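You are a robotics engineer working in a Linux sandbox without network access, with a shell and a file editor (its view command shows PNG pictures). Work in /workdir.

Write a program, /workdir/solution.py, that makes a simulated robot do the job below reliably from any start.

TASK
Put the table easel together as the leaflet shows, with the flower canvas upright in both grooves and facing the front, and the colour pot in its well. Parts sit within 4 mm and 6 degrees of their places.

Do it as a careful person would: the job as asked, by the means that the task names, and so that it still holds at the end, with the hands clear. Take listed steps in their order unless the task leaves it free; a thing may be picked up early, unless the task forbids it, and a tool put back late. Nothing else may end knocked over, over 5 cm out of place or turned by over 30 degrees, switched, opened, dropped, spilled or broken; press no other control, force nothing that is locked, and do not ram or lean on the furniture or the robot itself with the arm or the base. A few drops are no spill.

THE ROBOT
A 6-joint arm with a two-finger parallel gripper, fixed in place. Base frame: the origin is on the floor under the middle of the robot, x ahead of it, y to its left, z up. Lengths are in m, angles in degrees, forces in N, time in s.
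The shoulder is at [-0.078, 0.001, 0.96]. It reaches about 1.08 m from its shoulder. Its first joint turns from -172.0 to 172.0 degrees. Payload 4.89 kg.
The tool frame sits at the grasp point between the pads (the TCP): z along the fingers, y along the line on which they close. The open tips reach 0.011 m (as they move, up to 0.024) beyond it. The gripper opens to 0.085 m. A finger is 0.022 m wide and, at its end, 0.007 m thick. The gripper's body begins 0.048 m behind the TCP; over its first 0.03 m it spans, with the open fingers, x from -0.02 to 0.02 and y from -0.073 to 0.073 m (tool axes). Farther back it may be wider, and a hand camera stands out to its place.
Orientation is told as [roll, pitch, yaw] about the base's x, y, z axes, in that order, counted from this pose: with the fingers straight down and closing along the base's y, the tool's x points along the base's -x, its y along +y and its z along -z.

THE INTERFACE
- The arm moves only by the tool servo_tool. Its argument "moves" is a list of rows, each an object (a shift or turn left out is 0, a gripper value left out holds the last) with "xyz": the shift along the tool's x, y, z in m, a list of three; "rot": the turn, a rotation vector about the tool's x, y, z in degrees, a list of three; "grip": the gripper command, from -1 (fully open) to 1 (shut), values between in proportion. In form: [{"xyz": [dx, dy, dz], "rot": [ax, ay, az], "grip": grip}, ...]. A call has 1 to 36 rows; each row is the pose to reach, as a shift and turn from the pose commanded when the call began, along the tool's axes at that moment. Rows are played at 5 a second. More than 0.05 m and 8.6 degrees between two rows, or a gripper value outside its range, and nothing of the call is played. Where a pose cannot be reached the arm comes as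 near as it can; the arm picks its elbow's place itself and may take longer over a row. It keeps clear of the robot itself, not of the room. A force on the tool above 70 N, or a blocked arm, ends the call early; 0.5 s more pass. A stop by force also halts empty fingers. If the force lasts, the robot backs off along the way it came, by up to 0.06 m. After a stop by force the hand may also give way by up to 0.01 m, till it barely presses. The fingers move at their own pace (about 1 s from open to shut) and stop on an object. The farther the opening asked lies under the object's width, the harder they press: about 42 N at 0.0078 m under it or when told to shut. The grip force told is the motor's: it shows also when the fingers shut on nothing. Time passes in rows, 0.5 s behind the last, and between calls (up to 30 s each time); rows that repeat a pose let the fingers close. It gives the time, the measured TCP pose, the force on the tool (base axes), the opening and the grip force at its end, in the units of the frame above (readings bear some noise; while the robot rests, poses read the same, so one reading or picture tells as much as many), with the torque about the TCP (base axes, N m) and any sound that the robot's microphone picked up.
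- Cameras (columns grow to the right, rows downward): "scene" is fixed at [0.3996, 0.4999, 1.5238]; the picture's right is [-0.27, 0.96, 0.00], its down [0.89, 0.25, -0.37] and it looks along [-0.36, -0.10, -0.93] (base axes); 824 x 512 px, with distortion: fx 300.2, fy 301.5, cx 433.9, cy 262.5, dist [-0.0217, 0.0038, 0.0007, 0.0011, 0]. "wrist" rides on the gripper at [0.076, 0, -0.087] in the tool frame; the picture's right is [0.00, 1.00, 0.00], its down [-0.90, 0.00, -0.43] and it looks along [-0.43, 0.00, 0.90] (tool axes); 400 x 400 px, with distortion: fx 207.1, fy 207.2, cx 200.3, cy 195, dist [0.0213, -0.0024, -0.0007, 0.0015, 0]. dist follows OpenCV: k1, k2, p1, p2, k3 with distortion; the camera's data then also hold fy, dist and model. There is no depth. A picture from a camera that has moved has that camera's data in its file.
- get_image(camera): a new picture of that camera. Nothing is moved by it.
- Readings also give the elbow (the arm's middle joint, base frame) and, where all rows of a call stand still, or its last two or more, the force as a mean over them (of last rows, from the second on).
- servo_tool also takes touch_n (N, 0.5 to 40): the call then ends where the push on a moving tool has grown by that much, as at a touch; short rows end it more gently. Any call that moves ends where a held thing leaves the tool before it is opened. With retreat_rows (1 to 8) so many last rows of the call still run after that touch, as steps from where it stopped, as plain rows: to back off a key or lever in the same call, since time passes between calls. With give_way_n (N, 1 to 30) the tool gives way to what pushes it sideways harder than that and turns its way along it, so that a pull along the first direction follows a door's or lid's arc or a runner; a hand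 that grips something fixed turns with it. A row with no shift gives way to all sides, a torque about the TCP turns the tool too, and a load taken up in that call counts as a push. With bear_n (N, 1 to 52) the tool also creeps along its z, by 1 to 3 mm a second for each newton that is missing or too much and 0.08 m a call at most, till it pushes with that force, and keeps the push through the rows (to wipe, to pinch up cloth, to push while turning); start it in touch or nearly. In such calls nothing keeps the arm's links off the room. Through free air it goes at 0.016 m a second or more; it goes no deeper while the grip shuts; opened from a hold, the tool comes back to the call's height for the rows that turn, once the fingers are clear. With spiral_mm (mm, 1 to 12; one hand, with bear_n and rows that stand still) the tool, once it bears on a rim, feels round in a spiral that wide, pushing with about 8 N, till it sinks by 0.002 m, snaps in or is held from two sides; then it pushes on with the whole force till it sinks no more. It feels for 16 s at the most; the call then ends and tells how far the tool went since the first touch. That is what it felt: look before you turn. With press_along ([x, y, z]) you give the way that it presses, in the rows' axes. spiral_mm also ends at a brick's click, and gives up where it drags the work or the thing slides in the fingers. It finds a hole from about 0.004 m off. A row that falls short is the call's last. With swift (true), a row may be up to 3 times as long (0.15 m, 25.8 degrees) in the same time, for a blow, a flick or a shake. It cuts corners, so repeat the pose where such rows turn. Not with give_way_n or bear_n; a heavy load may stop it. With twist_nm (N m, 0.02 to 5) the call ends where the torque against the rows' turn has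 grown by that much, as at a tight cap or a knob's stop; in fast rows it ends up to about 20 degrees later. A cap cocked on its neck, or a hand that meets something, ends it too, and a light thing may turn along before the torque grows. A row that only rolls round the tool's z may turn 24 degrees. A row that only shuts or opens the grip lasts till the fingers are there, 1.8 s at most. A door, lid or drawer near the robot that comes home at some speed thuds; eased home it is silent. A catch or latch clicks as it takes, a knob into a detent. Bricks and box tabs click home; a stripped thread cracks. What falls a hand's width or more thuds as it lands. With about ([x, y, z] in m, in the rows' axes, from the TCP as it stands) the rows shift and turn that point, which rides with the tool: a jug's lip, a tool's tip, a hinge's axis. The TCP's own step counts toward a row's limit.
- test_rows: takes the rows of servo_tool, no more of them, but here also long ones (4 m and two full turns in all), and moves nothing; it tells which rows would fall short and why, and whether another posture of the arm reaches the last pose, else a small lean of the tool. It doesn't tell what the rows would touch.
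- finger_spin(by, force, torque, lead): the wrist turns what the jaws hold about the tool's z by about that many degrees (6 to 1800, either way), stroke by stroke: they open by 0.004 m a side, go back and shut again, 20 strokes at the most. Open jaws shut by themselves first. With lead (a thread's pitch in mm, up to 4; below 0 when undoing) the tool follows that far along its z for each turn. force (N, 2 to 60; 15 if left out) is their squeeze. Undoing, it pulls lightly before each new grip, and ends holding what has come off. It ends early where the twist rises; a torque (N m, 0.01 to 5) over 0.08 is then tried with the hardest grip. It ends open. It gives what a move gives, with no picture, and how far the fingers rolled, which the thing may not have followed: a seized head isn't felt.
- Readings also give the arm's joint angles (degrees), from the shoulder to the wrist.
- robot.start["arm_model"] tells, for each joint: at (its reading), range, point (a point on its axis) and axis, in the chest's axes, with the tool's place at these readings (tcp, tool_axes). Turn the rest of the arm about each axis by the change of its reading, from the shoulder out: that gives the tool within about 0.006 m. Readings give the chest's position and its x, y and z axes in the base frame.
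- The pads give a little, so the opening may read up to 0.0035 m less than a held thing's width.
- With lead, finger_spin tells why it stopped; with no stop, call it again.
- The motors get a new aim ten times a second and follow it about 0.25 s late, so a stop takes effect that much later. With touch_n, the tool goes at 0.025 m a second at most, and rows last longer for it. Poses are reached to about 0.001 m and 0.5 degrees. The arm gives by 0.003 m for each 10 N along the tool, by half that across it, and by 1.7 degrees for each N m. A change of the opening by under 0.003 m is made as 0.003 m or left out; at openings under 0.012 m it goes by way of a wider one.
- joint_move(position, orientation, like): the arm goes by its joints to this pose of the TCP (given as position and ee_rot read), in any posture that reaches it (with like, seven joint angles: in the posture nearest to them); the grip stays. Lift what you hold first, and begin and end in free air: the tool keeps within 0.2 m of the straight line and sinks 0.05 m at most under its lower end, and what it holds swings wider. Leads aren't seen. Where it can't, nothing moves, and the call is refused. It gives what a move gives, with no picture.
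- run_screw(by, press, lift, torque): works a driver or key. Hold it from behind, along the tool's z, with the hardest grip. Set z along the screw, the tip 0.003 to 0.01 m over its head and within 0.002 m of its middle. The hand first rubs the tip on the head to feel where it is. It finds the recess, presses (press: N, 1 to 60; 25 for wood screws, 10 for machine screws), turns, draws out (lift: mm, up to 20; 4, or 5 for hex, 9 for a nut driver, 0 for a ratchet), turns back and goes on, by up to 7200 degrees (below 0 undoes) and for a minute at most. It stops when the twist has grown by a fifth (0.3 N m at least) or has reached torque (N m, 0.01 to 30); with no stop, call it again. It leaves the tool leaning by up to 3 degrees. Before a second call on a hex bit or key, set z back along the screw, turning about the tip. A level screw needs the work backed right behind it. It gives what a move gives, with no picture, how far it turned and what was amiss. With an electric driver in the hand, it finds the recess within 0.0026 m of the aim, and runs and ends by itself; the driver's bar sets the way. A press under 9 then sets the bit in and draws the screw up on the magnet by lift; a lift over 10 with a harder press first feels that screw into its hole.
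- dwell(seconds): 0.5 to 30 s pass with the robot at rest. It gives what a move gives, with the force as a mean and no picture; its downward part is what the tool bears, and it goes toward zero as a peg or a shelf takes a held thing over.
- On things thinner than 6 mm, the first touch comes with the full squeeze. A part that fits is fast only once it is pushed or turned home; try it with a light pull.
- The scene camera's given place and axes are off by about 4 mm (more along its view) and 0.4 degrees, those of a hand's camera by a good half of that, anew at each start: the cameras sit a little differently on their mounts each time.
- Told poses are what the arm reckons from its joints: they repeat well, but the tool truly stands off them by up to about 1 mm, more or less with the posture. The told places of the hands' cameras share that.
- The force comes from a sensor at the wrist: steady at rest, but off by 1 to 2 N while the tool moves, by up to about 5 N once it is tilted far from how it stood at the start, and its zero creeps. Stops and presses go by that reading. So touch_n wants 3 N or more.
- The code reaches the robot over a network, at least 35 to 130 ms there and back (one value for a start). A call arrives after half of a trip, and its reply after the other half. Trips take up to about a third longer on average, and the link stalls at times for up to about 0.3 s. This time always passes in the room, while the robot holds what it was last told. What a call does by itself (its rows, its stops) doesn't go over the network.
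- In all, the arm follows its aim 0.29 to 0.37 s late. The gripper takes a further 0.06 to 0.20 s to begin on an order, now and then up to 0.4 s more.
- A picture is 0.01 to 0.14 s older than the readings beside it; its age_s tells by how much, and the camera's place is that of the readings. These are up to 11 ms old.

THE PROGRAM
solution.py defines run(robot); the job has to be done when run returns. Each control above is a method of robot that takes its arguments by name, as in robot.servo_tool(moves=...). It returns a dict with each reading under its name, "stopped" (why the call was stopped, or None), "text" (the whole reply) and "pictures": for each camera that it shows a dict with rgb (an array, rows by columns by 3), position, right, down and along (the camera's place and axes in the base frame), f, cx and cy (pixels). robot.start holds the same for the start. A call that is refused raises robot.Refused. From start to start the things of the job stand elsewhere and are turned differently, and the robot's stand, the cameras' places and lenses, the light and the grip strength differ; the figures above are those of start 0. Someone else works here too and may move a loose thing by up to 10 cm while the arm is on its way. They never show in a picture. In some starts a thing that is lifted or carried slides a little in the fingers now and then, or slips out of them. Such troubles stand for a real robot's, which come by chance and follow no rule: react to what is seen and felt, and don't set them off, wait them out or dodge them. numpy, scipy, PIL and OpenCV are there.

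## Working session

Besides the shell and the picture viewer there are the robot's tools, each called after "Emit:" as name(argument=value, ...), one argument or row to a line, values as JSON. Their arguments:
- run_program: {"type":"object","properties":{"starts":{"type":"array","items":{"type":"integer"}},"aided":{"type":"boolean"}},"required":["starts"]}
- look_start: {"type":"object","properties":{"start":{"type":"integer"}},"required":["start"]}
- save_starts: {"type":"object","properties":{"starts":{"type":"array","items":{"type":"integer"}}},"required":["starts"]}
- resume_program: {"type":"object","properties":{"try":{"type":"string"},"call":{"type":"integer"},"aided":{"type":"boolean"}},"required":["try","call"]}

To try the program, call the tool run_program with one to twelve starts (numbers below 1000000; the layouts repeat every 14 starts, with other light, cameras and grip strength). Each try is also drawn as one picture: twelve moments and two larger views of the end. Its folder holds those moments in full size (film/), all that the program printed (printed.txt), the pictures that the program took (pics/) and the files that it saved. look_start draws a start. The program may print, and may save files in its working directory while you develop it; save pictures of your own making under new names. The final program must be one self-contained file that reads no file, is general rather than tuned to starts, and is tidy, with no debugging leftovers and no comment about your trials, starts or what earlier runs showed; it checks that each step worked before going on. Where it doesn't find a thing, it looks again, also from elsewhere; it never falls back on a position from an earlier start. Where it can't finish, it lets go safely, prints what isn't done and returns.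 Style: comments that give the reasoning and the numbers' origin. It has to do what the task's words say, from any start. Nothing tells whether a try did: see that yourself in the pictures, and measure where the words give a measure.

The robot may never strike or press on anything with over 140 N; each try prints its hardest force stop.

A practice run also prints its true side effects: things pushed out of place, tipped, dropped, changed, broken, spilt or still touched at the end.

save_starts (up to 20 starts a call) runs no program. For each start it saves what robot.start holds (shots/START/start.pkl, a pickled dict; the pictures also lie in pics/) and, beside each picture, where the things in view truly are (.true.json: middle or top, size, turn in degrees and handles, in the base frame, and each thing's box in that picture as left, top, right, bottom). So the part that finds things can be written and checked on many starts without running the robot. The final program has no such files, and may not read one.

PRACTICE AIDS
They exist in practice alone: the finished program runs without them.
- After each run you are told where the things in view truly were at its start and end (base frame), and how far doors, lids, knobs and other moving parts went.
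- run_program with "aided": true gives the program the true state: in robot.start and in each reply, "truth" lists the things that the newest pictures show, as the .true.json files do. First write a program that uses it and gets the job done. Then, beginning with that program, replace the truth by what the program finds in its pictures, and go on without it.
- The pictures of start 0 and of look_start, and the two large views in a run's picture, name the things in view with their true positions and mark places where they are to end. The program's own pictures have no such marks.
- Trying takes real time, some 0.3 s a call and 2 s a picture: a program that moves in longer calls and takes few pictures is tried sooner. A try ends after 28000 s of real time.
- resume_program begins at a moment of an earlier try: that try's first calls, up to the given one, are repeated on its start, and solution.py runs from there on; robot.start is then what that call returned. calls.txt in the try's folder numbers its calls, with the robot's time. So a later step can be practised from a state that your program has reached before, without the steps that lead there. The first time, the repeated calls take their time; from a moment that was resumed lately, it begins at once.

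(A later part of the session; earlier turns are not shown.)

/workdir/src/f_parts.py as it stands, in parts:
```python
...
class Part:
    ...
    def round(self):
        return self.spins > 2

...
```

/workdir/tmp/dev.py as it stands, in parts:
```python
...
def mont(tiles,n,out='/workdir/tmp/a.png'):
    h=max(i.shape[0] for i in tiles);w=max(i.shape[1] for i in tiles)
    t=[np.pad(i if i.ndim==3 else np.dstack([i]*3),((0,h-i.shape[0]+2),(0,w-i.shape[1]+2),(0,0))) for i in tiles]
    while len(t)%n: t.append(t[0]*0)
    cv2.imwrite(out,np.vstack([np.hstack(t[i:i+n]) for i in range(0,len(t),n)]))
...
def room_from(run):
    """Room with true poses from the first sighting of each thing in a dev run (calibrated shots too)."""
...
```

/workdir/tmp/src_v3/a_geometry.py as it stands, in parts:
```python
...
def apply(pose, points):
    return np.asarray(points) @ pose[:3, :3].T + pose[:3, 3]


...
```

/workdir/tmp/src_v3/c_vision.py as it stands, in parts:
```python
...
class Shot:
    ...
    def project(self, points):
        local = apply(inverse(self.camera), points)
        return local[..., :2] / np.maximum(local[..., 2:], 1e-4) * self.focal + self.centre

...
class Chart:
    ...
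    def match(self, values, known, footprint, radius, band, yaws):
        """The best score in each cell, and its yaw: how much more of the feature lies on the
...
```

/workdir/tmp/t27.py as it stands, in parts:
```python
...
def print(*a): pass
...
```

View /workdir/tmp/a.png

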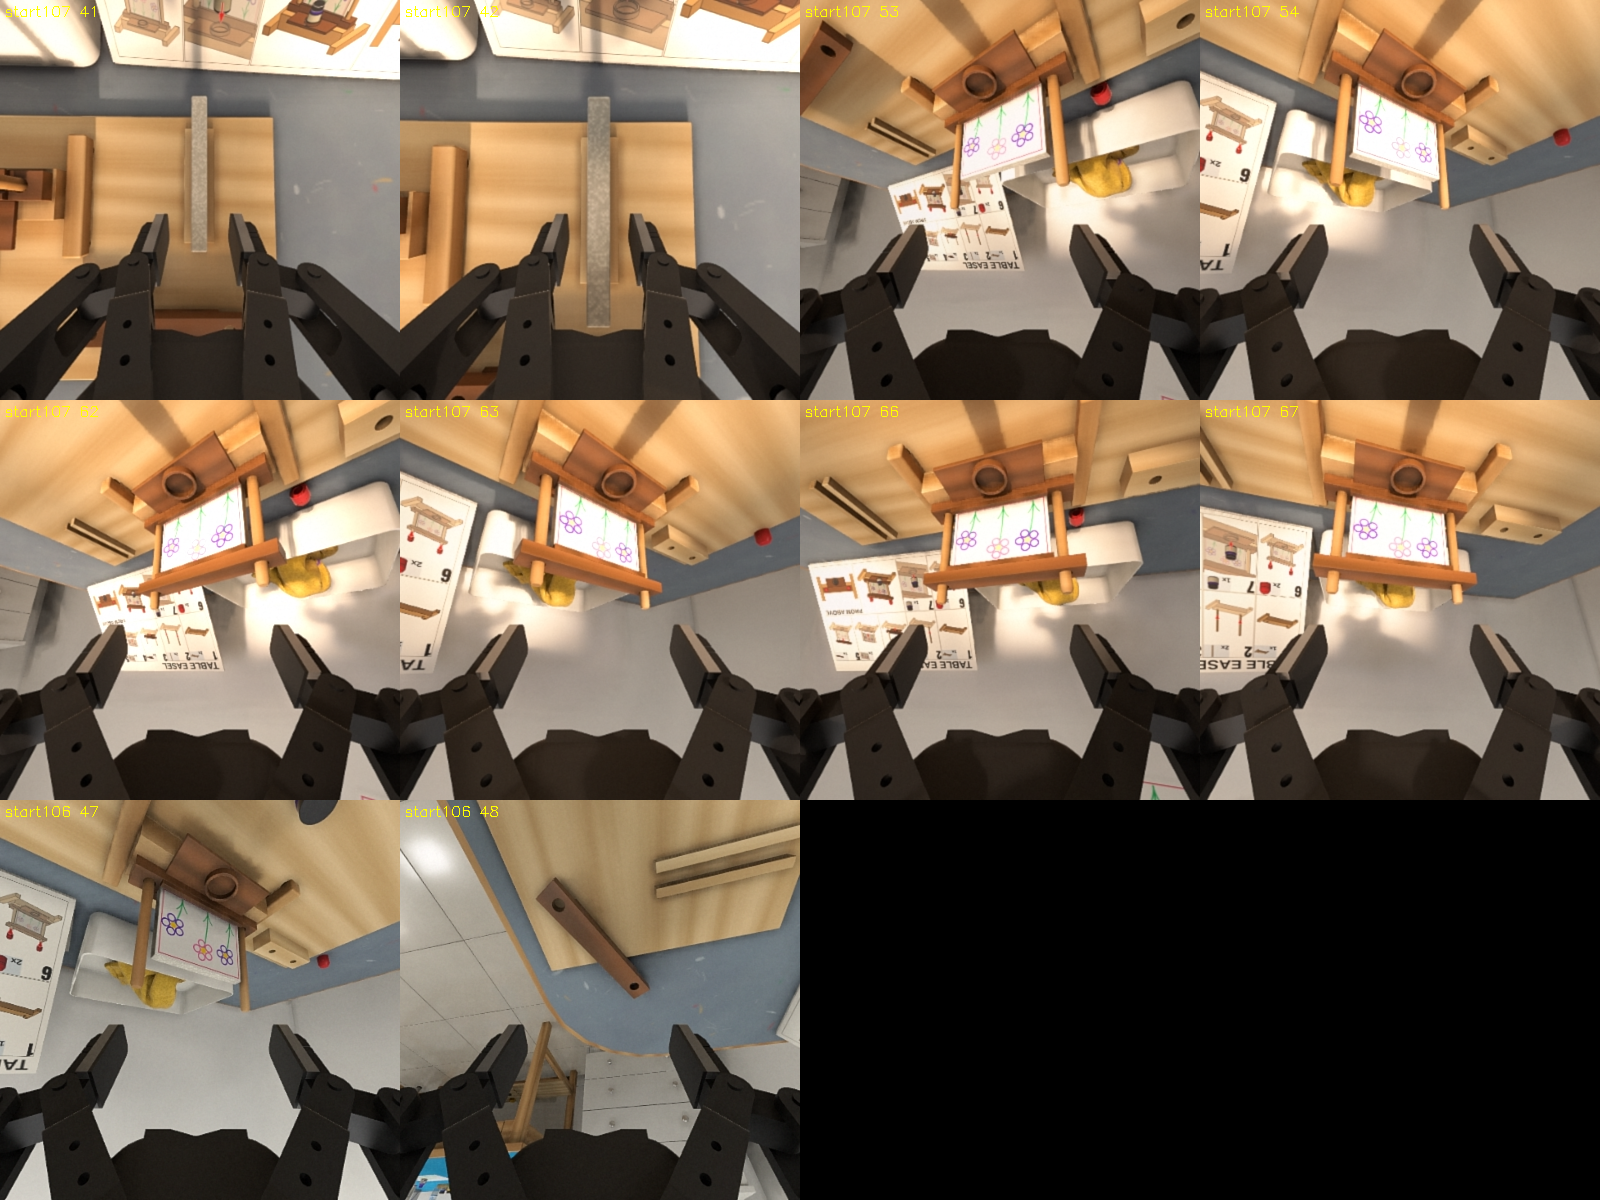

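```bash
cd /workdir && awk '/===== mount ledge/{on=1} on' runs/024_start111/trace.txt | grep -vE "^judge (ledge|right post|right knob|left knob|colour pot|canvas|clamp bar)|^truth " | cut -c1-210 | head -150
```

```text
===== mount ledge 0
   #74 servo t=162.6 n=15  p=[0.3256, 0.4551, 0.9426] r=[0.0, -15.1, 17.0] F=[0.5, -0.7, 0.5] gap=0.0851  
   #75 picture 30
   #76 servo t=166.8 n=15  p=[0.363, 0.4291, 0.9423] r=[0.2, -15.0, 97.0] F=[0.5, -1.2, 1.4] gap=0.0851  
   #77 picture 31
direct 4.736688276886416 0.09691977816469945 0.21759691109239018
   #78 servo t=170.5 n=1 grip p=[0.3629, 0.4292, 0.9424] r=[0.2, -14.9, 97.0] F=[0.6, -1.3, 1.3] gap=0.0851  
   #79 servo t=172.8 n=7  p=[0.3602, 0.4641, 0.82] r=[-0.1, -0.1, 124.3] F=[0.0, -0.9, 1.4] gap=0.0851  
   #80 picture 32
   #81 servo t=174.5 n=2  p=[0.3601, 0.464, 0.8201] r=[-0.1, -0.1, 124.3] F=[-0.1, -0.9, 1.5] gap=0.0851  
   #82 servo t=178.3 n=15 {'touch_n': 5} p=[0.3604, 0.4641, 0.7635] r=[-0.1, -0.1, 124.3] F=[0.6, 0.3, 0.9] gap=0.0851  
   #83 picture 33
   #84 servo t=180.6 n=1 grip p=[0.3603, 0.464, 0.7637] r=[-0.1, -0.1, 124.2] F=[0.4, 0.4, 1.1] gap=0.076  
   #85 picture 34
truth2 at [360.2 464.3 759. ] tilt 0.2 yaw 124.2
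   #86 servo t=183.1 n=7 {'touch_n': 10} p=[0.36, 0.4639, 0.7888] r=[-0.1, -0.1, 124.3] F=[-0.1, -0.7, -0.7] gap=0.076  
   #87 picture 35
hold  0.00 px still 0.93 [-0.   0.   0.1  0.1  0.  -0. ]
   #88 servo t=191.4 n=31  p=[0.5791, 0.4438, 0.9618] r=[0.1, 2.6, -44.7] F=[-0.7, -1.2, 0.2] gap=0.0741  
   #89 picture 36
hold SLID 0.53 px still 0.09 [ 0.1 -0.8  6.4 -0.1 -0.  -0.1]
truth2 at [578.4 443.2 950.3] tilt 2.7 yaw -44.6
   #90 servo t=192.9 n=2 {'touch_n': 3.5} p=[0.5794, 0.4448, 0.9584] r=[-0.4, 2.6, -44.7] F=[0.1, -0.6, 0.1] gap=0.0741  
   #91 servo t=200.9 n=36 {'touch_n': 3.5} p=[0.5786, 0.4451, 0.924] r=[-0.1, 0.1, -44.7] F=[0.0, -0.7, 1.4] gap=0.0741  
   #92 servo t=206.7 n=36 {'touch_n': 3.5} p=[0.5796, 0.4456, 0.8392] r=[0.0, 0.1, -44.8] F=[1.5, 0.5, 1.0] gap=0.0289 stopped in row 22: the held thing left the tool; the commanded pose is 
!! Trouble: the ledge slipped out of the fingers.
   #93 servo t=207.7 n=1 grip p=[0.5796, 0.4456, 0.8392] r=[0.0, 0.1, -44.8] F=[1.4, 0.4, 0.7] gap=0.0289  
   #94 servo t=215.0 n=32 {'touch_n': 10} p=[0.5793, 0.4458, 0.9643] r=[-0.1, 0.1, -44.8] F=[0.6, -1.0, -0.2] gap=0.0289  
   #95 servo t=230.9 n=15 {'touch_n': 6} p=[0.3837, 0.4609, 0.7991] r=[-0.2, -0.1, -44.7] F=[0.6, -0.4, 2.4] gap=0.0281  
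   #96 servo t=233.2 n=36 {'touch_n': 3.5} p=[0.3836, 0.4604, 0.7934] r=[-0.3, -0.1, -44.7] F=[1.1, -0.7, 2.4] gap=0.0281 stopped in row 9: the force on the tool changed by as much as was aske 
   #97 servo t=234.3 n=1 grip p=[0.3836, 0.4605, 0.7935] r=[-0.2, -0.1, -44.8] F=[0.9, -0.7, 2.2] gap=0.0281  
   #98 servo t=236.1 n=1 grip p=[0.3835, 0.4605, 0.7934] r=[-0.3, -0.1, -44.8] F=[0.6, -0.7, 1.4] gap=0.0847  
   #99 servo t=239.1 n=11 {'touch_n': 15} p=[0.3834, 0.4604, 0.8481] r=[-0.2, -0.1, -44.8] F=[0.4, -0.4, 0.3] gap=0.0847  
   #100 servo t=243.0 n=15  p=[0.4914, 0.4432, 0.9891] r=[0.0, -44.9, 10.2] F=[-1.0, -0.6, 0.2] gap=0.0847  
   #101 picture 37
   #102 servo t=247.7 n=18  p=[0.5756, 0.3572, 0.9892] r=[-0.2, -44.9, 80.2] F=[0.9, -2.4, 0.9] gap=0.0847  
   #103 picture 38
judge foot [55.7 54. ] [44.3 46.4] at [589.1 456.4 766.8] tilt 0.2 yaw -44.0
judge left post [40.3 45.6] [20.5 16.9] at [540.4 514.9 839.2] tilt 2.9 yaw -44.0
   #104 servo t=253.4 n=22  p=[0.4911, 0.4784, 0.9891] r=[0.2, -45.0, -9.3] F=[-0.7, 0.4, 0.6] gap=0.0847  
   #105 picture 39
   #106 servo t=259.7 n=26  p=[0.6132, 0.358, 0.9892] r=[0.1, -44.7, 100.8] F=[2.3, -2.7, 1.1] gap=0.0847  
   #107 picture 40
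judge foot [32.6 36.4] [50.  44.4] at [595.1 462.5 766.8] tilt 0.2 yaw -43.9
judge left post [26.8 21.3] [ 1.1 15.6] at [546.8 514.  839.6] tilt 3.2 yaw -43.9
   #108 servo t=264.7 n=18  p=[0.51, 0.414, 0.9888] r=[0.3, -44.8, 30.9] F=[0.1, -0.1, 0.7] gap=0.0847  
   #109 picture 41
   #110 servo t=267.5 n=9  p=[0.5481, 0.3763, 0.9888] r=[-0.2, -45.1, 61.3] F=[0.3, -2.0, 1.0] gap=0.0847  
   #111 picture 42
judge foot [55.1 60.4] [46.7 46.7] at [591.5 459.  766.8] tilt 0.2 yaw -43.9
judge left post [64.5 41.7] [97.1  6.3] at [544.8 516.5 840.1] tilt 1.7 yaw -43.9
misfit left post 0.63 [-1.7  1.8  0.1]
===== mount right post 1
   #112 servo t=270.8 n=10  p=[0.3623, 0.6114, 1.0713] r=[0.0, 0.0, 45.3] F=[0.7, -0.6, 1.3] gap=0.0847  
   #113 picture 43
   #114 servo t=273.4 n=8  p=[0.5534, 0.4205, 1.0709] r=[0.1, -0.1, 44.8] F=[-0.2, -0.7, 0.7] gap=0.0847  
   #115 picture 44
   #116 servo t=275.8 n=7  p=[0.7239, 0.2505, 1.0704] r=[0.1, 0.0, 44.8] F=[0.1, -0.3, 1.4] gap=0.0847  
   #117 picture 45
   #118 servo t=304.0 n=21  p=[0.4554, 0.3773, 0.9258] r=[-0.2, 0.0, -100.1] F=[1.4, -1.1, 1.3] gap=0.0847  
   #119 picture 46
   #120 servo t=309.2 n=20  p=[0.4296, 0.3851, 0.9246] r=[-0.1, -15.2, 20.0] F=[0.6, -0.9, 0.7] gap=0.0847  
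   #121 picture 47
   #122 servo t=312.8 n=12  p=[0.4528, 0.3661, 0.9244] r=[-0.2, -15.0, 85.0] F=[0.2, -1.5, 1.5] gap=0.0847  
   #123 picture 48
   #124 servo t=317.1 n=16  p=[0.4847, 0.3903, 0.9243] r=[0.1, -14.8, 174.7] F=[0.6, -1.2, 0.9] gap=0.0847  
   #125 picture 49
stopover 6.077463071423609 4.243880674125725 0.0582571037520215 0
   #126 servo t=348.9 n=1 grip p=[0.4847, 0.3903, 0.9244] r=[0.1, -14.8, 174.7] F=[0.6, -1.2, 0.7] gap=0.038  
   #127 servo t=354.8 n=25  p=[0.5189, 0.3989, 0.8315] r=[4.2, 0.1, 9.7] F=[0.1, -1.0, 1.6] gap=0.038  
   #128 picture 50
   #129 servo t=356.5 n=2  p=[0.519, 0.3989, 0.8315] r=[4.2, 0.1, 9.8] F=[0.1, -0.9, 1.4] gap=0.038  
   #130 servo t=360.2 n=14 {'touch_n': 5} p=[0.5182, 0.4029, 0.776] r=[4.2, 0.1, 9.8] F=[0.6, -0.5, 1.6] gap=0.038  
   #131 picture 51
   #132 servo t=362.0 n=1 grip p=[0.5182, 0.4028, 0.7759] r=[4.2, 0.1, 9.8] F=[0.3, -0.5, 1.9] gap=0.0122  
   #133 picture 52
truth2 at [456.4 393.7 755.1] tilt 90.2 yaw 102.0
   #134 servo t=365.4 n=12 {'touch_n': 10} p=[0.519, 0.4032, 0.8214] r=[4.2, 0.0, 9.8] F=[0.1, -1.3, -0.4] gap=0.0122  
   #135 picture 53
hold  0.03 px still 0.95 [-0.8 -0.1  1.4  0.2 -1.1  0.1]
   #136 servo t=370.4 n=20  p=[0.5372, 0.4079, 0.8034] r=[0.1, -0.1, 104.9] F=[0.2, -0.7, 0.6] gap=0.0122  
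   #137 picture 54
hold  0.01 px still 0.77 [-0.4 -0.1  0.2 -0.1 -0.7  0. ]
   #138 servo t=374.7 n=30 {'touch_n': 3.5} p=[0.5371, 0.4078, 0.7761] r=[0.1, 0.1, 104.9] F=[0.6, -0.2, 2.0] gap=0.0118 stopped in row 18: the force on the tool changed by as much as was ask 
   #139 servo t=376.1 n=1 grip p=[0.5367, 0.4076, 0.776] r=[0.1, 0.0, 104.9] F=[-1.9, -1.8, 0.8] gap=0.0251  
   #140 servo t=379.2 n=11 {'touch_n': 15} p=[0.5374, 0.4082, 0.8313] r=[0.1, 0.0, 104.9] F=[0.0, -0.5, 1.0] gap=0.0255  
   #141 servo t=383.9 n=18  p=[0.5256, 0.3508, 0.925] r=[0.2, -15.0, -4.8] F=[-0.2, 0.2, 0.2] gap=0.0255  
   #142 servo t=385.7 n=1 grip p=[0.5256, 0.3508, 0.925] r=[0.2, -15.0, -4.8] F=[0.1, 0.2, 0.3] gap=0.0851  
   #143 picture 55
   #144 servo t=389.8 n=15  p=[0.5443, 0.3202, 0.9248] r=[-0.1, -15.0, 75.2] F=[0.2, -0.7, 1.0] gap=0.0851  
   #145 picture 56
direct 9.980048786264762 45.38374555856634 45.07347656303714
   #146 servo t=399.6 n=1 grip p=[0.5443, 0.3202, 0.9248] r=[-0.1, -15.0, 75.2] F=[0.5, -0.7, 1.0] gap=0.0384  
   #147 servo t=406.0 n=28  p=[0.5879, 0.2289, 0.8141] r=[-0.1, 45.3, -75.0] F=[2.0, -2.7, 1.2] gap=0.0384  
   #148 picture 57
   #149 servo t=414.4 n=36  p=[0.5515, 0.3668, 0.8146] r=[-7.0, 1.9, 29.5] F=[0.4, -1.1, 0.7] gap=0.0384  
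   #150 servo t=421.7 n=27  p=[0.5276, 0.466, 0.8276] r=[2.2, 38.7, 106.2] F=[1.9, -15.0, 34.4] gap=0.0437  
   #151 servo t=422.9 n=16 {'touch_n': 5} p=[0.5292, 0.4657, 0.8261] r=[3.3, 38.8, 106.0] F=[1.0, -0.2, 3.3] gap=0.041 stopped in row 3: the force on the tool changed by as much as was aske 
!! Trouble: the fingers met something on their way to the right post.
   #152 servo t=426.1 n=11 {'touch_n': 15} p=[0.521, 0.5, 0.8685] r=[2.5, 38.6, 106.0] F=[0.5, -0.7, 1.3] gap=0.038  
   #153 servo t=432.3 n=26  p=[0.4943, 0.4471, 0.9888] r=[-0.2, -44.7, 11.1] F=[-0.6, 0.2, 1.1] gap=0.038  
   #154 servo t=434.0 n=1 grip p=[0.4944, 0.4471, 0.9888] r=[-0.3, -44.7, 11.2] F=[-0.7, 0.2, 1.4] gap=0.0851  
   #155 picture 58
   #156 servo t=438.6 n=18  p=[0.5795, 0.3618, 0.9887] r=[0.2, -44.9, 80.5] F=[0.8, -1.8, 0.3] gap=0.0851  
   #157 picture 59
judge foot [23.7 19.7] [34.4 33.5] at [588.6 466.4 766.8] tilt 0.2 yaw -44.5
judge foot [28.6 32.8] [34.8 32. ] at [586.9 474.6 766.4] tilt 0.1 yaw -50.6
judge foot [27.2 17.9] [22.3 36.7] at [584.9 449.2 766.8] tilt 0.1 yaw -52.0
judge foot [44.7 34.7] [46.1 42.6] at [504.5 560.2 767. ] tilt 0.1 yaw -135.5
judge foot [43.6 48.2] [37.  37.2] at [500.3 441.2 766.6] tilt 0.1 yaw -51.9
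   #158 servo t=445.6 n=22  p=[0.4939, 0.4833, 0.9886] r=[-0.4, -45.0, -8.7] F=[-1.3, 0.6, 0.9] gap=0.0851  
   #159 picture 60
   #160 servo t=451.9 n=26  p=[0.6157, 0.3614, 0.9883] r=[0.1, -44.9, 100.7] F=[1.2, -2.4, 0.8] gap=0.0851  
   #161 picture 61
judge foot [19.3 22.3] [26.3 25.9] at [597.4 462.3 766.8] tilt 0.2 yaw -44.7
judge foot [21.8 29.4] [32.1 27. ] at [586.1 474.  767.2] tilt 0.1 yaw -45.1
judge foot [23.5 27.7] [30.1 27.6] at [587.2 472.9 767.5] tilt 0.1 yaw -45.2
judge foot [15.1 25.4] [46.8 48.6] at [503.2 578.2 767. ] tilt 0.0 yaw -62.4
judge foot [23.  20.4] [20.1 43.8] at [601.1 386.2 767.6] tilt 0.2 yaw -141.2
   #162 servo t=457.9 n=18  p=[0.5063, 0.4116, 0.9888] r=[0.0, -44.6, 31.0] F=[-0.2, -0.3, 0.7] gap=0.0851  
   #163 picture 62
   #164 servo t=460.8 n=9  p=[0.5455, 0.373, 0.9891] r=[0.1, -44.8, 60.9] F=[0.3, -0.9, 1.0] gap=0.0851  
   #165 picture 63
judge foot [22.6 23.2] [28.5 29.3] at [591.9 463.4 766.8] tilt 0.2 yaw -43.6
judge foot [35.2 31.3] [34. 40.] at [572.3 470.9 766.7] tilt 0.1 yaw -51.8
judge foot [34.2 28.5] [33.7 38.4] at [574.3 468.2 766.5] tilt 0.1 yaw -51.5
judge foot [52.9 41.3] [59.3 56.4] at [521.4 458.8 766.5] tilt 0.1 yaw 128.5
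judge foot [27.3 27.6] [51.8 49.4] at [498.3 560.1 766.7] tilt 0.1 yaw 131.3
!! Trouble: the easel is no longer to be seen.
   #166 servo t=465.9 n=13  p=[0.4938, 0.4463, 0.9888] r=[-0.2, -44.9, 11.0] F=[-1.0, 0.5, 0.7] gap=0.0851  
   #167 picture 64
   #168 servo t=470.5 n=18  p=[0.5796, 0.3607, 0.9884] r=[0.3, -45.1, 80.6] F=[0.5, -3.3, 0.8] gap=0.0851  
   #169 picture 65
judge foot [23.8 19.7] [32.8 33.5] at [587.5 465.8 766.8] tilt 0.2 yaw -44.4
judge foot [29.5 16.1] [21.9 36.3] at [584.9 449.3 766.7] tilt 0.2 yaw -52.0
judge foot [29.4 16.2] [21.9 36.3] at [584.9 449.3 766.8] tilt 0.2 yaw -52.0
judge foot [51.5 24.5] [49.  40.1] at [499.6 559.  766.5] tilt 0.2 yaw -140.0
judge foot [34.4 41.6] [54.6 46.6] at [518.1 455.5 766.1] tilt 0.3 yaw -51.0
   #170 servo t=477.4 n=22  p=[0.4936, 0.482, 0.9887] r=[-0.2, -45.1, -8.9] F=[-1.2, 0.4, 0.4] gap=0.0851  
   #171 picture 66
   #172 servo t=483.7 n=26  p=[0.6159, 0.3611, 0.9893] r=[0.0, -45.0, 101.1] F=[1.0, -2.6, 1.2] gap=0.0851  
   #173 picture 67
judge foot [18.9 21.3] [27.2 26.7] at [597.6 462.2 766.8] tilt 0.2 yaw -44.6
judge foot [22.1 27.8] [32.5 26.9] at [585.4 475.2 767.2] tilt 0.2 yaw -45.1
judge foot [24.9 25.1] [30.8 28.4] at [586.6 472.6 767.7] tilt 0.2 yaw -45.2
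judge foot [14.3 26.3] [54.7 49.3] at [500.3 583.7 766.8] tilt 0.1 yaw -62.4
judge foot [22.2 23.1] [21.1 44.2] at [600.2 385.7 767.9] tilt 0.1 yaw -142.0
   #174 servo t=489.6 n=18  p=[0.5062, 0.4111, 0.9888] r=[0.3, -45.0, 31.0] F=[-0.4, -0.8, 0.4] gap=0.0851  
   #175 picture 68
   #176 servo t=492.4 n=9  p=[0.5451, 0.3732, 0.9883] r=[0.1, -44.9, 61.0] F=[-0.1, -0.6, 0.9] gap=0.0851  
```

View /workdir/runs/024_start111/film.png

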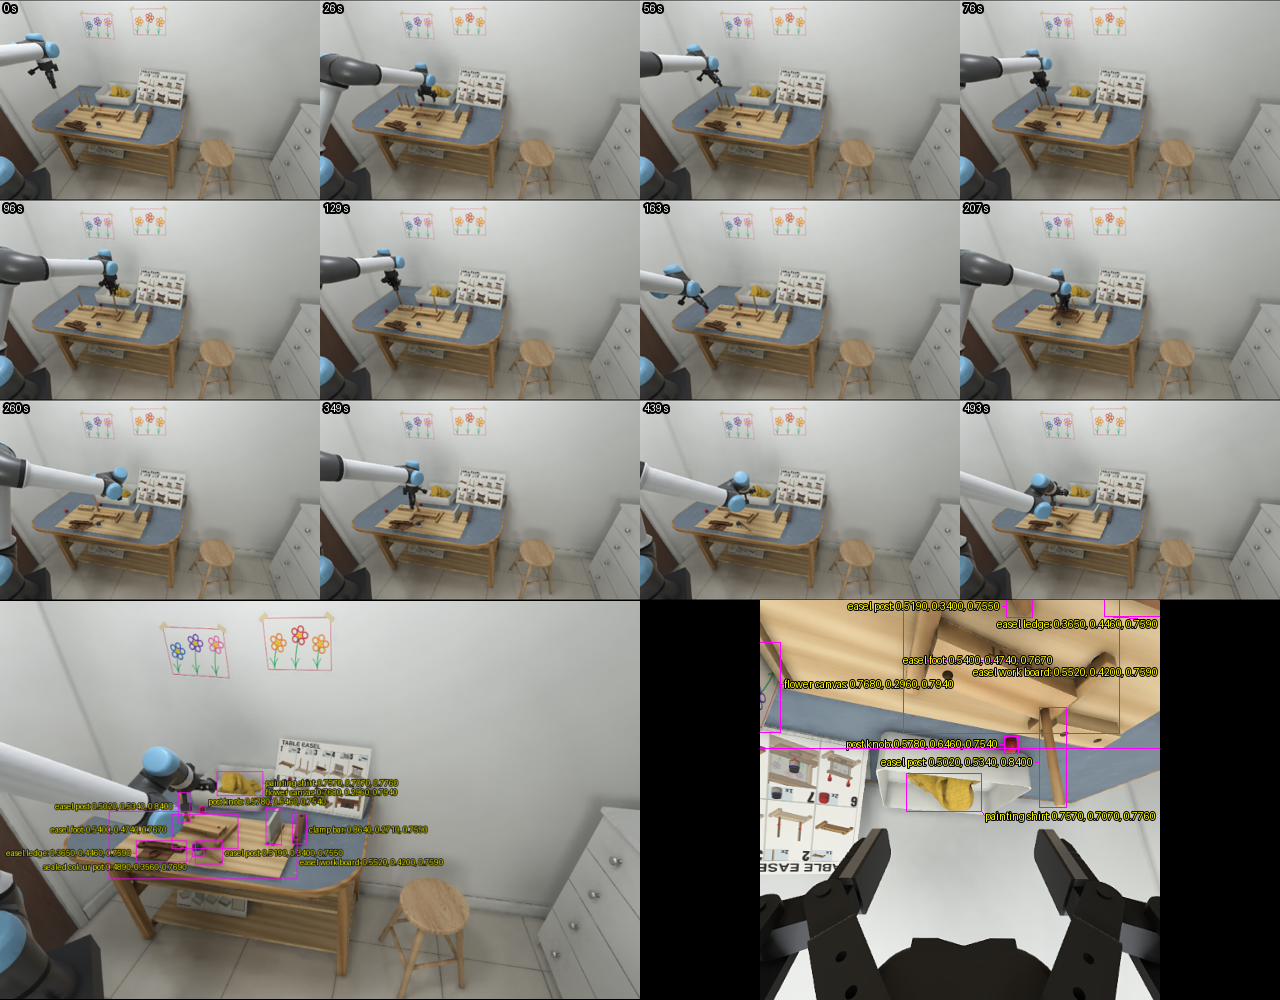

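```bash
cd /workdir && awk '/===== mount right knob/{n++} n==2' runs/024_start113/trace.txt | grep -vE "^judge (ledge|left post|foot|left knob|colour pot|canvas|clamp bar)|^truth |misfit (ledge|canvas|left post)" | cut -c1-190 | sed -n '1,130p' | grep -v "tilt 1[0-9][0-9]\.[0-9] yaw" | head -120
```

```text
===== mount right knob 1
   #162 servo t=372.2 n=23  p=[0.3034, 0.6127, 0.9117] r=[0.1, -15.0, 27.6] F=[-2.2, -1.0, -0.9] gap=0.0851  
   #163 picture 62
   #164 servo t=376.6 n=16  p=[0.3197, 0.5915, 0.8605] r=[0.0, -29.9, 107.7] F=[-2.5, -0.7, -1.9] gap=0.0851  
   #165 picture 63
judge right knob [18.4 37.1] [0. 0.] at [310.5 619.4 752.7] tilt 0.0 yaw -0.0
judge right knob [90.3 93.8] [ 99.4 100. ] at [226.  638.3 752.5] tilt 0.0 yaw 0.0
judge right knob [54.5 79.6] [ 91.6 100. ] at [227.2 636.6 751.5] tilt 90.0 yaw 24.5
judge right knob [61.4 67.4] [93.2 99.6] at [225.5 639.2 751.5] tilt 90.0 yaw 4.0
   #166 servo t=381.1 n=15  p=[0.2286, 0.6408, 0.864] r=[0.1, -15.1, 35.2] F=[-1.1, -0.6, -1.3] gap=0.0851  
   #167 picture 64
   #168 servo t=385.2 n=15  p=[0.2298, 0.6293, 0.9123] r=[0.0, -14.9, 115.2] F=[-1.5, 0.1, -2.3] gap=0.0851  
   #169 picture 65
judge right knob [92.6 88.7] [99.3 98.7] at [226.3 637.9 752.4] tilt 0.1 yaw 0.0
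direct 1.2875116361005454 0.0504964202102476 0.26144269532366965
   #170 servo t=388.9 n=1 grip p=[0.2298, 0.6293, 0.9122] r=[0.0, -14.9, 115.7] F=[-1.5, -0.9, -2.3] gap=0.0504  
   #171 servo t=392.0 n=12  p=[0.2261, 0.6378, 0.8214] r=[0.1, -0.3, 165.0] F=[-0.5, -0.3, -0.7] gap=0.0504  
   #172 picture 66
judge right knob [91.4] [99.4] at [226.1 637.4 752.9] tilt 0.1 yaw 0.0
judge right knob [92.6 90.1 91.4] [99.1 98.7 99.4] at [226.2 637.6 752.7] tilt 0.0 yaw 0.0
   #173 servo t=393.4 n=2  p=[0.2261, 0.6378, 0.8215] r=[0.1, -0.3, 165.0] F=[-0.7, -0.5, -0.9] gap=0.0504  
   #174 servo t=397.0 n=14 {'touch_n': 5} p=[0.2263, 0.6378, 0.7661] r=[0.2, -0.3, 165.0] F=[-1.4, -0.8, -0.8] gap=0.0504  
   #175 picture 67
judge right knob [84.7] [99.9] at [226.5 637.7 752.7] tilt 0.3 yaw 0.0
   #176 servo t=398.7 n=1 grip p=[0.2263, 0.6378, 0.7664] r=[0.1, 0.1, 165.0] F=[-1.5, 0.1, -0.2] gap=0.024  
   #177 picture 68
truth2 at [226.3 637.9 752.7] tilt 0.1 yaw 165.0
   #178 servo t=400.9 n=7 {'touch_n': 10} p=[0.2261, 0.6377, 0.7914] r=[0.0, 0.2, 165.0] F=[-1.6, -0.4, -1.4] gap=0.024  
   #179 picture 69
hold  0.00 px still 1.01 [-0.3  0.   0.4  0.   1.1  0.5]
   #180 servo t=406.1 n=21  p=[0.5669, 0.4969, 0.971] r=[0.0, -0.2, 60.2] F=[-1.3, 0.4, -1.4] gap=0.0235  
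   #181 picture 70
hold SLID 0.25 px still 0.50 [-0.5 -0.1  4.2 -0.5 -7.7 -0.2]
truth2 at [567.2 497.1 953.3] tilt 7.2 yaw 60.4
   #182 servo t=408.0 n=5 {'touch_n': 3.5} p=[0.5678, 0.4992, 0.9648] r=[-0.5, 6.5, 59.8] F=[0.0, -0.6, -0.2] gap=0.0235  
   #183 servo t=411.7 n=36 {'touch_n': 3.5} p=[0.5643, 0.5013, 0.9593] r=[-0.5, 6.5, 59.9] F=[-1.1, 0.1, 0.3] gap=0.0235 stopped in row 16: the force on the tool changed by as much as was as
poke [-3.5  2.  -0. ] height 18.027793954123016 [-1.1  0.1  0.3]
   #184 servo t=412.9 n=2  p=[0.5645, 0.5014, 0.9647] r=[-0.5, 6.5, 59.9] F=[-1.3, -0.3, -0.2] gap=0.0235  
   #185 servo t=417.6 n=36 {'touch_n': 3.5} p=[0.5676, 0.4994, 0.9567] r=[-0.5, 6.5, 59.9] F=[-0.8, 0.6, 0.6] gap=0.0235 stopped in row 20: the force on the tool changed by as much as was as
poke [0. 0. 0.] height 15.42779395412297 [-0.8  0.6  0.6]
   #186 servo t=419.9 n=32 {'touch_n': 7} p=[0.568, 0.4989, 0.9566] r=[-0.5, 6.5, 59.8] F=[-1.3, 0.7, 0.2] gap=0.0235 stopped in row 8: the force on the tool changed by as much as was aske 
poke [0. 0. 0.] height 15.327793954122981 [-1.3  0.7  0.2]
   #187 servo t=421.0 n=1 grip p=[0.5681, 0.4999, 0.9565] r=[-0.5, 6.5, 59.9] F=[-0.4, 0.6, -0.7] gap=0.0385  
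   #188 servo t=423.9 n=11 {'touch_n': 15} p=[0.5711, 0.5056, 1.0107] r=[-0.5, 6.5, 59.8] F=[-0.7, 0.1, -0.2] gap=0.0385  
   #189 servo t=425.6 n=1 grip p=[0.5711, 0.5056, 1.0107] r=[-0.1, 6.7, 59.9] F=[-0.9, 0.2, 0.3] gap=0.0  
   #190 servo t=428.0 n=8  p=[0.5681, 0.497, 0.9835] r=[0.2, 0.1, 29.9] F=[-0.8, -0.2, -0.6] gap=0.0  
   #191 servo t=430.5 n=18 {'touch_n': 3.5} p=[0.5682, 0.4972, 0.9735] r=[0.2, 0.1, 29.9] F=[-0.6, -0.7, 0.0] gap=0.0 stopped in row 10: the force on the tool changed by as much as was ask 
pressed 11.717629543034679 stopped in row 10: the force on the tool changed by as much as was asked; the commanded pose now lies on the row's line, as far along as the tool got
   #192 servo t=434.3 n=25 {'touch_n': 40} p=[0.5707, 0.4989, 0.9701] r=[-0.1, -0.7, 29.9] F=[-0.7, 0.5, 2.9] gap=0.0 stopped in row 15: the force on the tool changed by as much as was ask 
   #193 servo t=435.6 n=9 {'touch_n': 3.5} p=[0.5701, 0.499, 0.9704] r=[-0.1, -0.7, 29.9] F=[-0.7, 0.3, 0.5] gap=0.0 stopped in row 3: the force on the tool changed by as much as was aske 
pressed 8.617629543034688 stopped in row 3: the force on the tool changed by as much as was asked; the commanded pose now lies on the row's line, as far along as the tool got
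   #194 servo t=439.1 n=25 {'touch_n': 40} p=[0.5731, 0.5, 0.9702] r=[-0.1, -1.5, 29.9] F=[-2.3, -0.3, 2.3] gap=0.0 stopped in row 14: the force on the tool changed by as much as was ask 
   #195 servo t=440.3 n=9 {'touch_n': 3.5} p=[0.5731, 0.4999, 0.9704] r=[-0.1, -1.5, 29.9] F=[-1.7, -0.2, 0.1] gap=0.0 stopped in row 3: the force on the tool changed by as much as was aske 
pressed 8.617629543034688 stopped in row 3: the force on the tool changed by as much as was asked; the commanded pose now lies on the row's line, as far along as the tool got
   #196 servo t=441.8 n=4  p=[0.5718, 0.4991, 0.997] r=[-0.1, -1.5, 29.9] F=[-1.6, -0.5, -0.5] gap=0.0  
   #197 servo t=444.8 n=11  p=[0.4342, 0.4112, 0.9897] r=[0.0, -44.9, 55.1] F=[-2.4, -2.0, -3.0] gap=0.0  
   #198 servo t=447.0 n=1 grip p=[0.4342, 0.4112, 0.9898] r=[0.0, -44.9, 55.1] F=[-2.4, -2.2, -2.5] gap=0.0851  
   #199 picture 71
   #200 servo t=451.5 n=18  p=[0.5551, 0.41, 0.9896] r=[0.1, -45.3, 124.8] F=[-2.9, 0.8, -1.9] gap=0.0851  
   #201 picture 72
judge right post [74.7 91.4] [63.6 92.5] at [567.  497.  839.4] tilt 0.2 yaw 0.1
misfit right post 0.10 [ 0.2  0.3 -0.2]
misfit clamp bar 0.28 [ 0.   1.1 -0.1]
judge right knob [74.4 40.3] [96.8 96.7] at [568.7 499.7 932. ] tilt 4.4 yaw 60.0
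misfit right knob 2.31 [1.9 3.5 8.3]
===== correct right knob 1
   #202 servo t=454.4 n=1 grip p=[0.555, 0.4101, 0.9897] r=[0.1, -45.3, 124.8] F=[-2.8, 0.5, -1.9] gap=0.0  
   #203 servo t=460.1 n=24  p=[0.5689, 0.4986, 0.984] r=[-0.1, 0.2, 29.9] F=[-1.6, -0.4, -0.3] gap=0.0  
   #204 servo t=463.4 n=19 {'touch_n': 3.5} p=[0.5693, 0.4992, 0.9701] r=[-0.1, 0.2, 29.9] F=[-1.7, -0.4, 0.1] gap=0.0 stopped in row 13: the force on the tool changed by as much as was ask 
pressed 8.326368903957327 stopped in row 13: the force on the tool changed by as much as was asked; the commanded pose now lies on the row's line, as far along as the tool got
   #205 servo t=466.8 n=22 {'touch_n': 40} p=[0.5713, 0.5014, 0.9698] r=[0.3, -1.2, 29.9] F=[-1.7, -0.2, 2.7] gap=0.0 stopped in row 14: the force on the tool changed by as much as was ask 
   #206 servo t=468.1 n=9 {'touch_n': 3.5} p=[0.5712, 0.5015, 0.97] r=[0.2, -1.1, 29.9] F=[-1.1, -0.7, 0.7] gap=0.0 stopped in row 4: the force on the tool changed by as much as was aske 
pressed 8.226368903957336 stopped in row 4: the force on the tool changed by as much as was asked; the commanded pose now lies on the row's line, as far along as the tool got
   #207 servo t=471.6 n=25 {'touch_n': 40} p=[0.5736, 0.5039, 0.9696] r=[0.6, -2.6, 29.9] F=[-1.3, -0.3, 2.6] gap=0.0 stopped in row 15: the force on the tool changed by as much as was ask 
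   #208 servo t=472.9 n=9 {'touch_n': 3.5} p=[0.5738, 0.5036, 0.9698] r=[0.5, -2.6, 29.9] F=[-1.7, -0.2, 0.0] gap=0.0 stopped in row 4: the force on the tool changed by as much as was aske 
pressed 8.026368903957358 stopped in row 4: the force on the tool changed by as much as was asked; the commanded pose now lies on the row's line, as far along as the tool got
   #209 servo t=474.5 n=4  p=[0.5728, 0.5024, 0.9967] r=[0.5, -2.6, 29.9] F=[-1.3, -0.3, -1.4] gap=0.0  
   #210 servo t=477.5 n=11  p=[0.4334, 0.41, 0.9905] r=[0.0, -45.1, 54.9] F=[-2.6, -2.3, -3.5] gap=0.0  
   #211 servo t=479.6 n=1 grip p=[0.4335, 0.41, 0.9905] r=[0.1, -45.0, 54.9] F=[-2.7, -2.3, -3.4] gap=0.0851  
   #212 picture 73
   #213 servo t=484.2 n=18  p=[0.555, 0.4094, 0.9901] r=[0.1, -45.0, 125.1] F=[-3.3, 0.8, -2.8] gap=0.0847  
   #214 picture 74
judge right post [82.4 93.8] [72.9 98.5] at [568.8 498.1 839.5] tilt 1.9 yaw 0.1
misfit right post 0.64 [ 2.1  1.5 -0.1]
misfit clamp bar 1.16 [4.2 2.  0.1]
judge right knob [60.8 63.5] [95.6 81. ] at [569.5 500.  932.5] tilt 2.2 yaw 60.1
misfit right knob 2.49 [2.8 3.7 8.8]
===== correct clamp bar 0
   #215 servo t=486.8 n=1 grip p=[0.5548, 0.4095, 0.9901] r=[0.1, -45.0, 125.1] F=[-3.2, 1.1, -2.6] gap=0.042  
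   #216 servo t=492.4 n=24  p=[0.4989, 0.4989, 0.9649] r=[0.1, 0.0, 0.4] F=[-1.4, 0.4, -0.6] gap=0.042  
   #217 servo t=496.0 n=14 {'touch_n': 5} p=[0.4988, 0.4987, 0.9095] r=[0.2, 0.0, 0.4] F=[-1.6, -0.3, -1.0] gap=0.042  
   #218 picture 75
   #219 servo t=497.4 n=1 grip p=[0.4988, 0.4987, 0.9097] r=[0.1, 0.0, 0.4] F=[-1.7, 0.0, -1.2] gap=0.0279  
   #220 servo t=499.3 n=6 {'touch_n': 6} p=[0.4949, 0.4962, 0.9099] r=[0.2, 0.0, 0.4] F=[-0.9, -0.2, -1.0] gap=0.0279  
   #221 servo t=500.7 n=1 grip p=[0.4949, 0.4962, 0.91] r=[0.2, 0.0, 0.4] F=[-1.0, -0.2, -0.9] gap=0.042  
   #222 servo t=503.6 n=11 {'touch_n': 15} p=[0.4944, 0.4956, 0.9645] r=[0.2, 0.0, 0.4] F=[-1.7, -0.7, -0.9] gap=0.042  
   #223 servo t=507.4 n=15  p=[0.4341, 0.4106, 0.9899] r=[0.1, -44.7, 54.9] F=[-3.0, -1.8, -3.0] gap=0.042  
   #224 servo t=509.1 n=1 grip p=[0.4341, 0.4106, 0.9899] r=[0.1, -44.6, 54.9] F=[-2.9, -2.0, -2.7] gap=0.0851  
   #225 picture 76
   #226 servo t=513.7 n=18  p=[0.5553, 0.4097, 0.9898] r=[0.1, -45.0, 125.2] F=[-4.5, 0.7, -1.6] gap=0.0851  
   #227 picture 77
judge right post [83.6 91.3] [64.4 99.7] at [566.8 497.1 839.5] tilt 0.2 yaw 0.2
misfit right post 0.11 [ 0.1  0.4 -0. ]
misfit clamp bar 0.37 [0.3 1.4 0.1]
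judge right knob [66.9 47.4] [95.6 98.4] at [569.  500.8 931.9] tilt 3.8 yaw 60.1
misfit right knob 2.42 [2.3 4.5 8.2]
===== correct right knob 1
   #228 servo t=516.4 n=1 grip p=[0.5552, 0.4098, 0.9898] r=[0.1, -45.0, 125.2] F=[-4.6, 1.0, -2.0] gap=0.0  
   #229 servo t=522.0 n=24  p=[0.569, 0.4999, 0.9831] r=[0.2, 0.0, 30.1] F=[-0.8, 0.1, -0.2] gap=0.0  
   #230 servo t=525.2 n=18 {'touch_n': 3.5} p=[0.5694, 0.5003, 0.9699] r=[0.2, 0.0, 30.1] F=[-0.9, -0.4, 0.0] gap=0.0 stopped in row 13: the force on the tool changed by as much as was ask 
pressed 8.14381561201838 stopped in row 13: the force on the tool changed by as much as was asked; the commanded pose now lies on the row's line, as far along as the tool got
   #231 servo t=528.5 n=22 {'touch_n': 40} p=[0.5717, 0.5019, 0.9695] r=[0.5, -1.2, 30.1] F=[-0.4, 0.0, 3.0] gap=0.0 stopped in row 13: the force on the tool changed by as much as was ask 
   #232 servo t=529.8 n=9 {'touch_n': 3.5} p=[0.5717, 0.502, 0.9697] r=[0.5, -1.2, 30.1] F=[-0.6, -0.3, 0.1] gap=0.0 stopped in row 4: the force on the tool changed by as much as was aske 
pressed 7.943815612018401 stopped in row 4: the force on the tool changed by as much as was asked; the commanded pose now lies on the row's line, as far along as the tool got
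   #233 servo t=533.2 n=25 {'touch_n': 40} p=[0.5746, 0.5037, 0.9695] r=[0.8, -2.5, 30.1] F=[-2.5, -0.1, 3.1] gap=0.0 stopped in row 14: the force on the tool changed by as much as was ask 
   #234 servo t=534.6 n=9 {'touch_n': 3.5} p=[0.5748, 0.5038, 0.9697] r=[0.7, -2.4, 30.1] F=[-2.0, -0.2, 0.0] gap=0.0 stopped in row 4: the force on the tool changed by as much as was aske 
pressed 7.943815612018401 stopped in row 4: the force on the tool changed by as much as was asked; the commanded pose now lies on the row's line, as far along as the tool got
   #235 servo t=536.1 n=4  p=[0.5735, 0.5029, 0.9963] r=[0.7, -2.4, 30.1] F=[-1.6, 0.3, -1.2] gap=0.0  
   #236 servo t=539.1 n=11  p=[0.4339, 0.4109, 0.9908] r=[0.0, -44.8, 55.2] F=[-2.5, -2.5, -3.6] gap=0.0  
   #237 servo t=541.3 n=1 grip p=[0.4339, 0.4104, 0.9908] r=[0.0, -44.8, 55.2] F=[-3.3, -2.7, -3.5] gap=0.0851  
```

```bash
cd /workdir && cat > tmp/t41.py <<'EOF'
exec(open('/workdir/tmp/dev.py').read())
arm,room,S=room_from('024_start113')
def crop(s,p,r=40,z=5):
    u=s.project(np.array(p)).astype(int);im=np.pad(s.rgb[...,::-1].astype(np.uint8),((r,r),(r,r),(0,0)))[u[1]:u[1]+2*r,u[0]:u[0]+2*r];return cv2.resize(im,None,fx=z,fy=z,interpolation=cv2.INTER_CUBIC)
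t=[crop(S[n-1],apply(S[n-1].tool,[0,0,.02])) for n in (68,69,70)]+[crop(S[n-1],[.568,.499,.93]) for n in (71,72,76,77)]+[crop(S[-1],[.568,.499,.93])]
mont(t,4)
EOF
python3 tmp/t41.py
```

```text
(no output)
```

View /workdir/tmp/a.png

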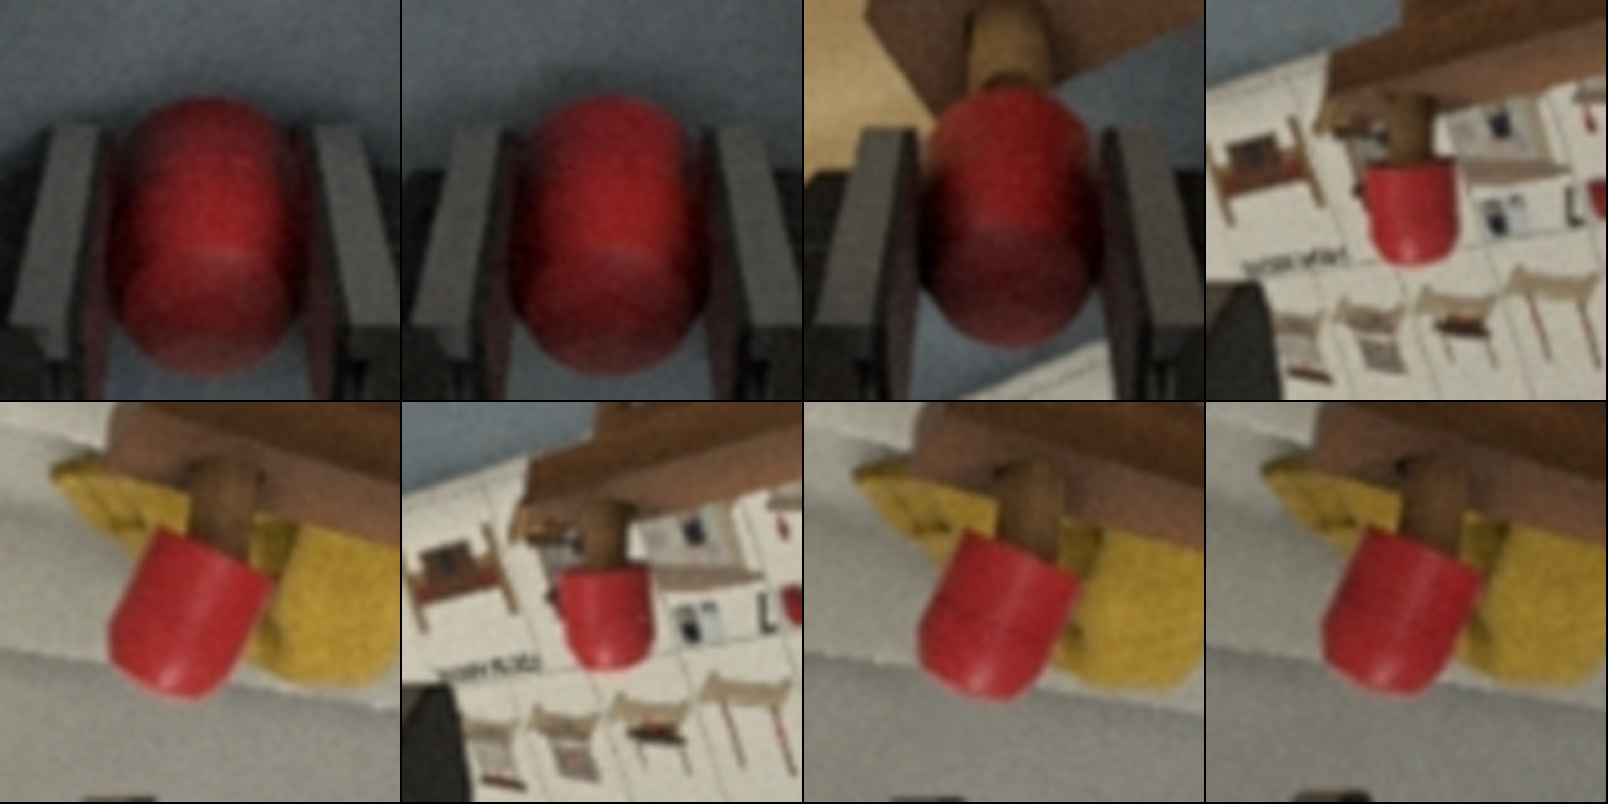

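```bash
cd /workdir && cat > tmp/t42.py <<'EOF'
import glob,re,numpy as np,collections
D=collections.defaultdict(list)
for f in sorted(glob.glob('/workdir/runs/02[3-4]_*/trace.txt')+glob.glob('/workdir/runs/01[7-9]_*/trace.txt')):
    L=open(f).read().split('\n');stage=''
    for a,b in zip(L,L[1:]):
        if a.startswith('====='): stage=' '.join(a.split()[2:4])
        m=re.match(r'judge (.*?) \[(.*?)\] \[(.*?)\]',a)
        if m and (b.startswith('misfit '+m[1]) or (m[1]=='foot' and b.startswith('judge right post') and stage)):
            ag,fi=(np.mean(np.array(m[k].split(),float)) for k in (2,3))
            D[m[1].split()[-1]].append((ag,fi,f.split('/')[-2],stage))
for k,v in D.items():
    a=np.array([x[:2] for x in v]);print(k,len(v),'agree',np.percentile(a[:,0],[0,1,5,50]).round(),'fill',np.percentile(a[:,1],[0,1,5,50]).round())
    print('   ',[(round(x[0]),round(x[1]),x[2],x[3]) for x in sorted(v,key=lambda x:x[0]*(1 if k=='foot' else x[1]))[:5]])
EOF
python3 tmp/t42.py
```

```text
post 523 agree [53. 65. 79. 89.] fill [52. 64. 69. 84.]
    [(53, 52, '024_start111', 'ledge 0'), (61, 72, '019_start5', 'ledge 0'), (63, 70, '019_start5', 'ledge 0'), (65, 69, '019_start5', 'post -1'), (62, 74, '019_start5', 'ledge 0')]
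ledge 174 agree [74. 75. 81. 90.] fill [66. 75. 95. 99.]
    [(74, 66, '024_start107', 'canvas 0'), (75, 74, '024_start107', 'canvas 0'), (75, 75, '024_start107', 'canvas 0'), (76, 75, '024_start107', 'canvas 0'), (76, 76, '024_start107', 'canvas 0')]
canvas 141 agree [73. 76. 79. 92.] fill [30. 87. 88. 90.]
    [(93, 30, '024_start107', 'canvas 0'), (73, 90, '017_start70', 'canvas 0'), (76, 90, '018_start75', 'canvas 0'), (76, 89, '017_start75', 'canvas 0'), (75, 91, '017_start73', 'canvas 0')]
bar 117 agree [81. 83. 89. 93.] fill [70. 78. 85. 99.]
    [(94, 70, '024_start107', 'canvas 0'), (95, 78, '024_start107', 'clamp bar'), (94, 80, '024_start107', 'canvas 0'), (94, 80, '024_start107', 'canvas 0'), (94, 82, '024_start107', 'canvas 0')]
knob 136 agree [57. 57. 62. 87.] fill [88. 91. 95. 98.]
    [(62, 88, '024_start113', 'right knob'), (57, 97, '024_start113', 'right post'), (57, 97, '024_start113', 'clamp bar'), (57, 97, '024_start113', 'right knob'), (58, 96, '024_start113', 'left knob')]
pot 25 agree [72. 73. 77. 83.] fill [75. 75. 77. 99.]
    [(83, 75, '017_start80', 'colour pot'), (81, 79, '017_start70', 'colour pot'), (81, 79, '017_start83', 'colour pot'), (83, 77, '017_start71', 'colour pot'), (83, 79, '018_start74', 'colour pot')]
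foot 145 agree [34. 56. 61. 75.] fill [45. 46. 49. 57.]
    [(34, 47, '024_start111', 'ledge 0'), (55, 45, '024_start111', 'ledge 0'), (57, 61, '024_start108', 'clamp bar'), (58, 47, '024_start111', 'ledge 0'), (58, 61, '024_start108', 'left knob')]
```

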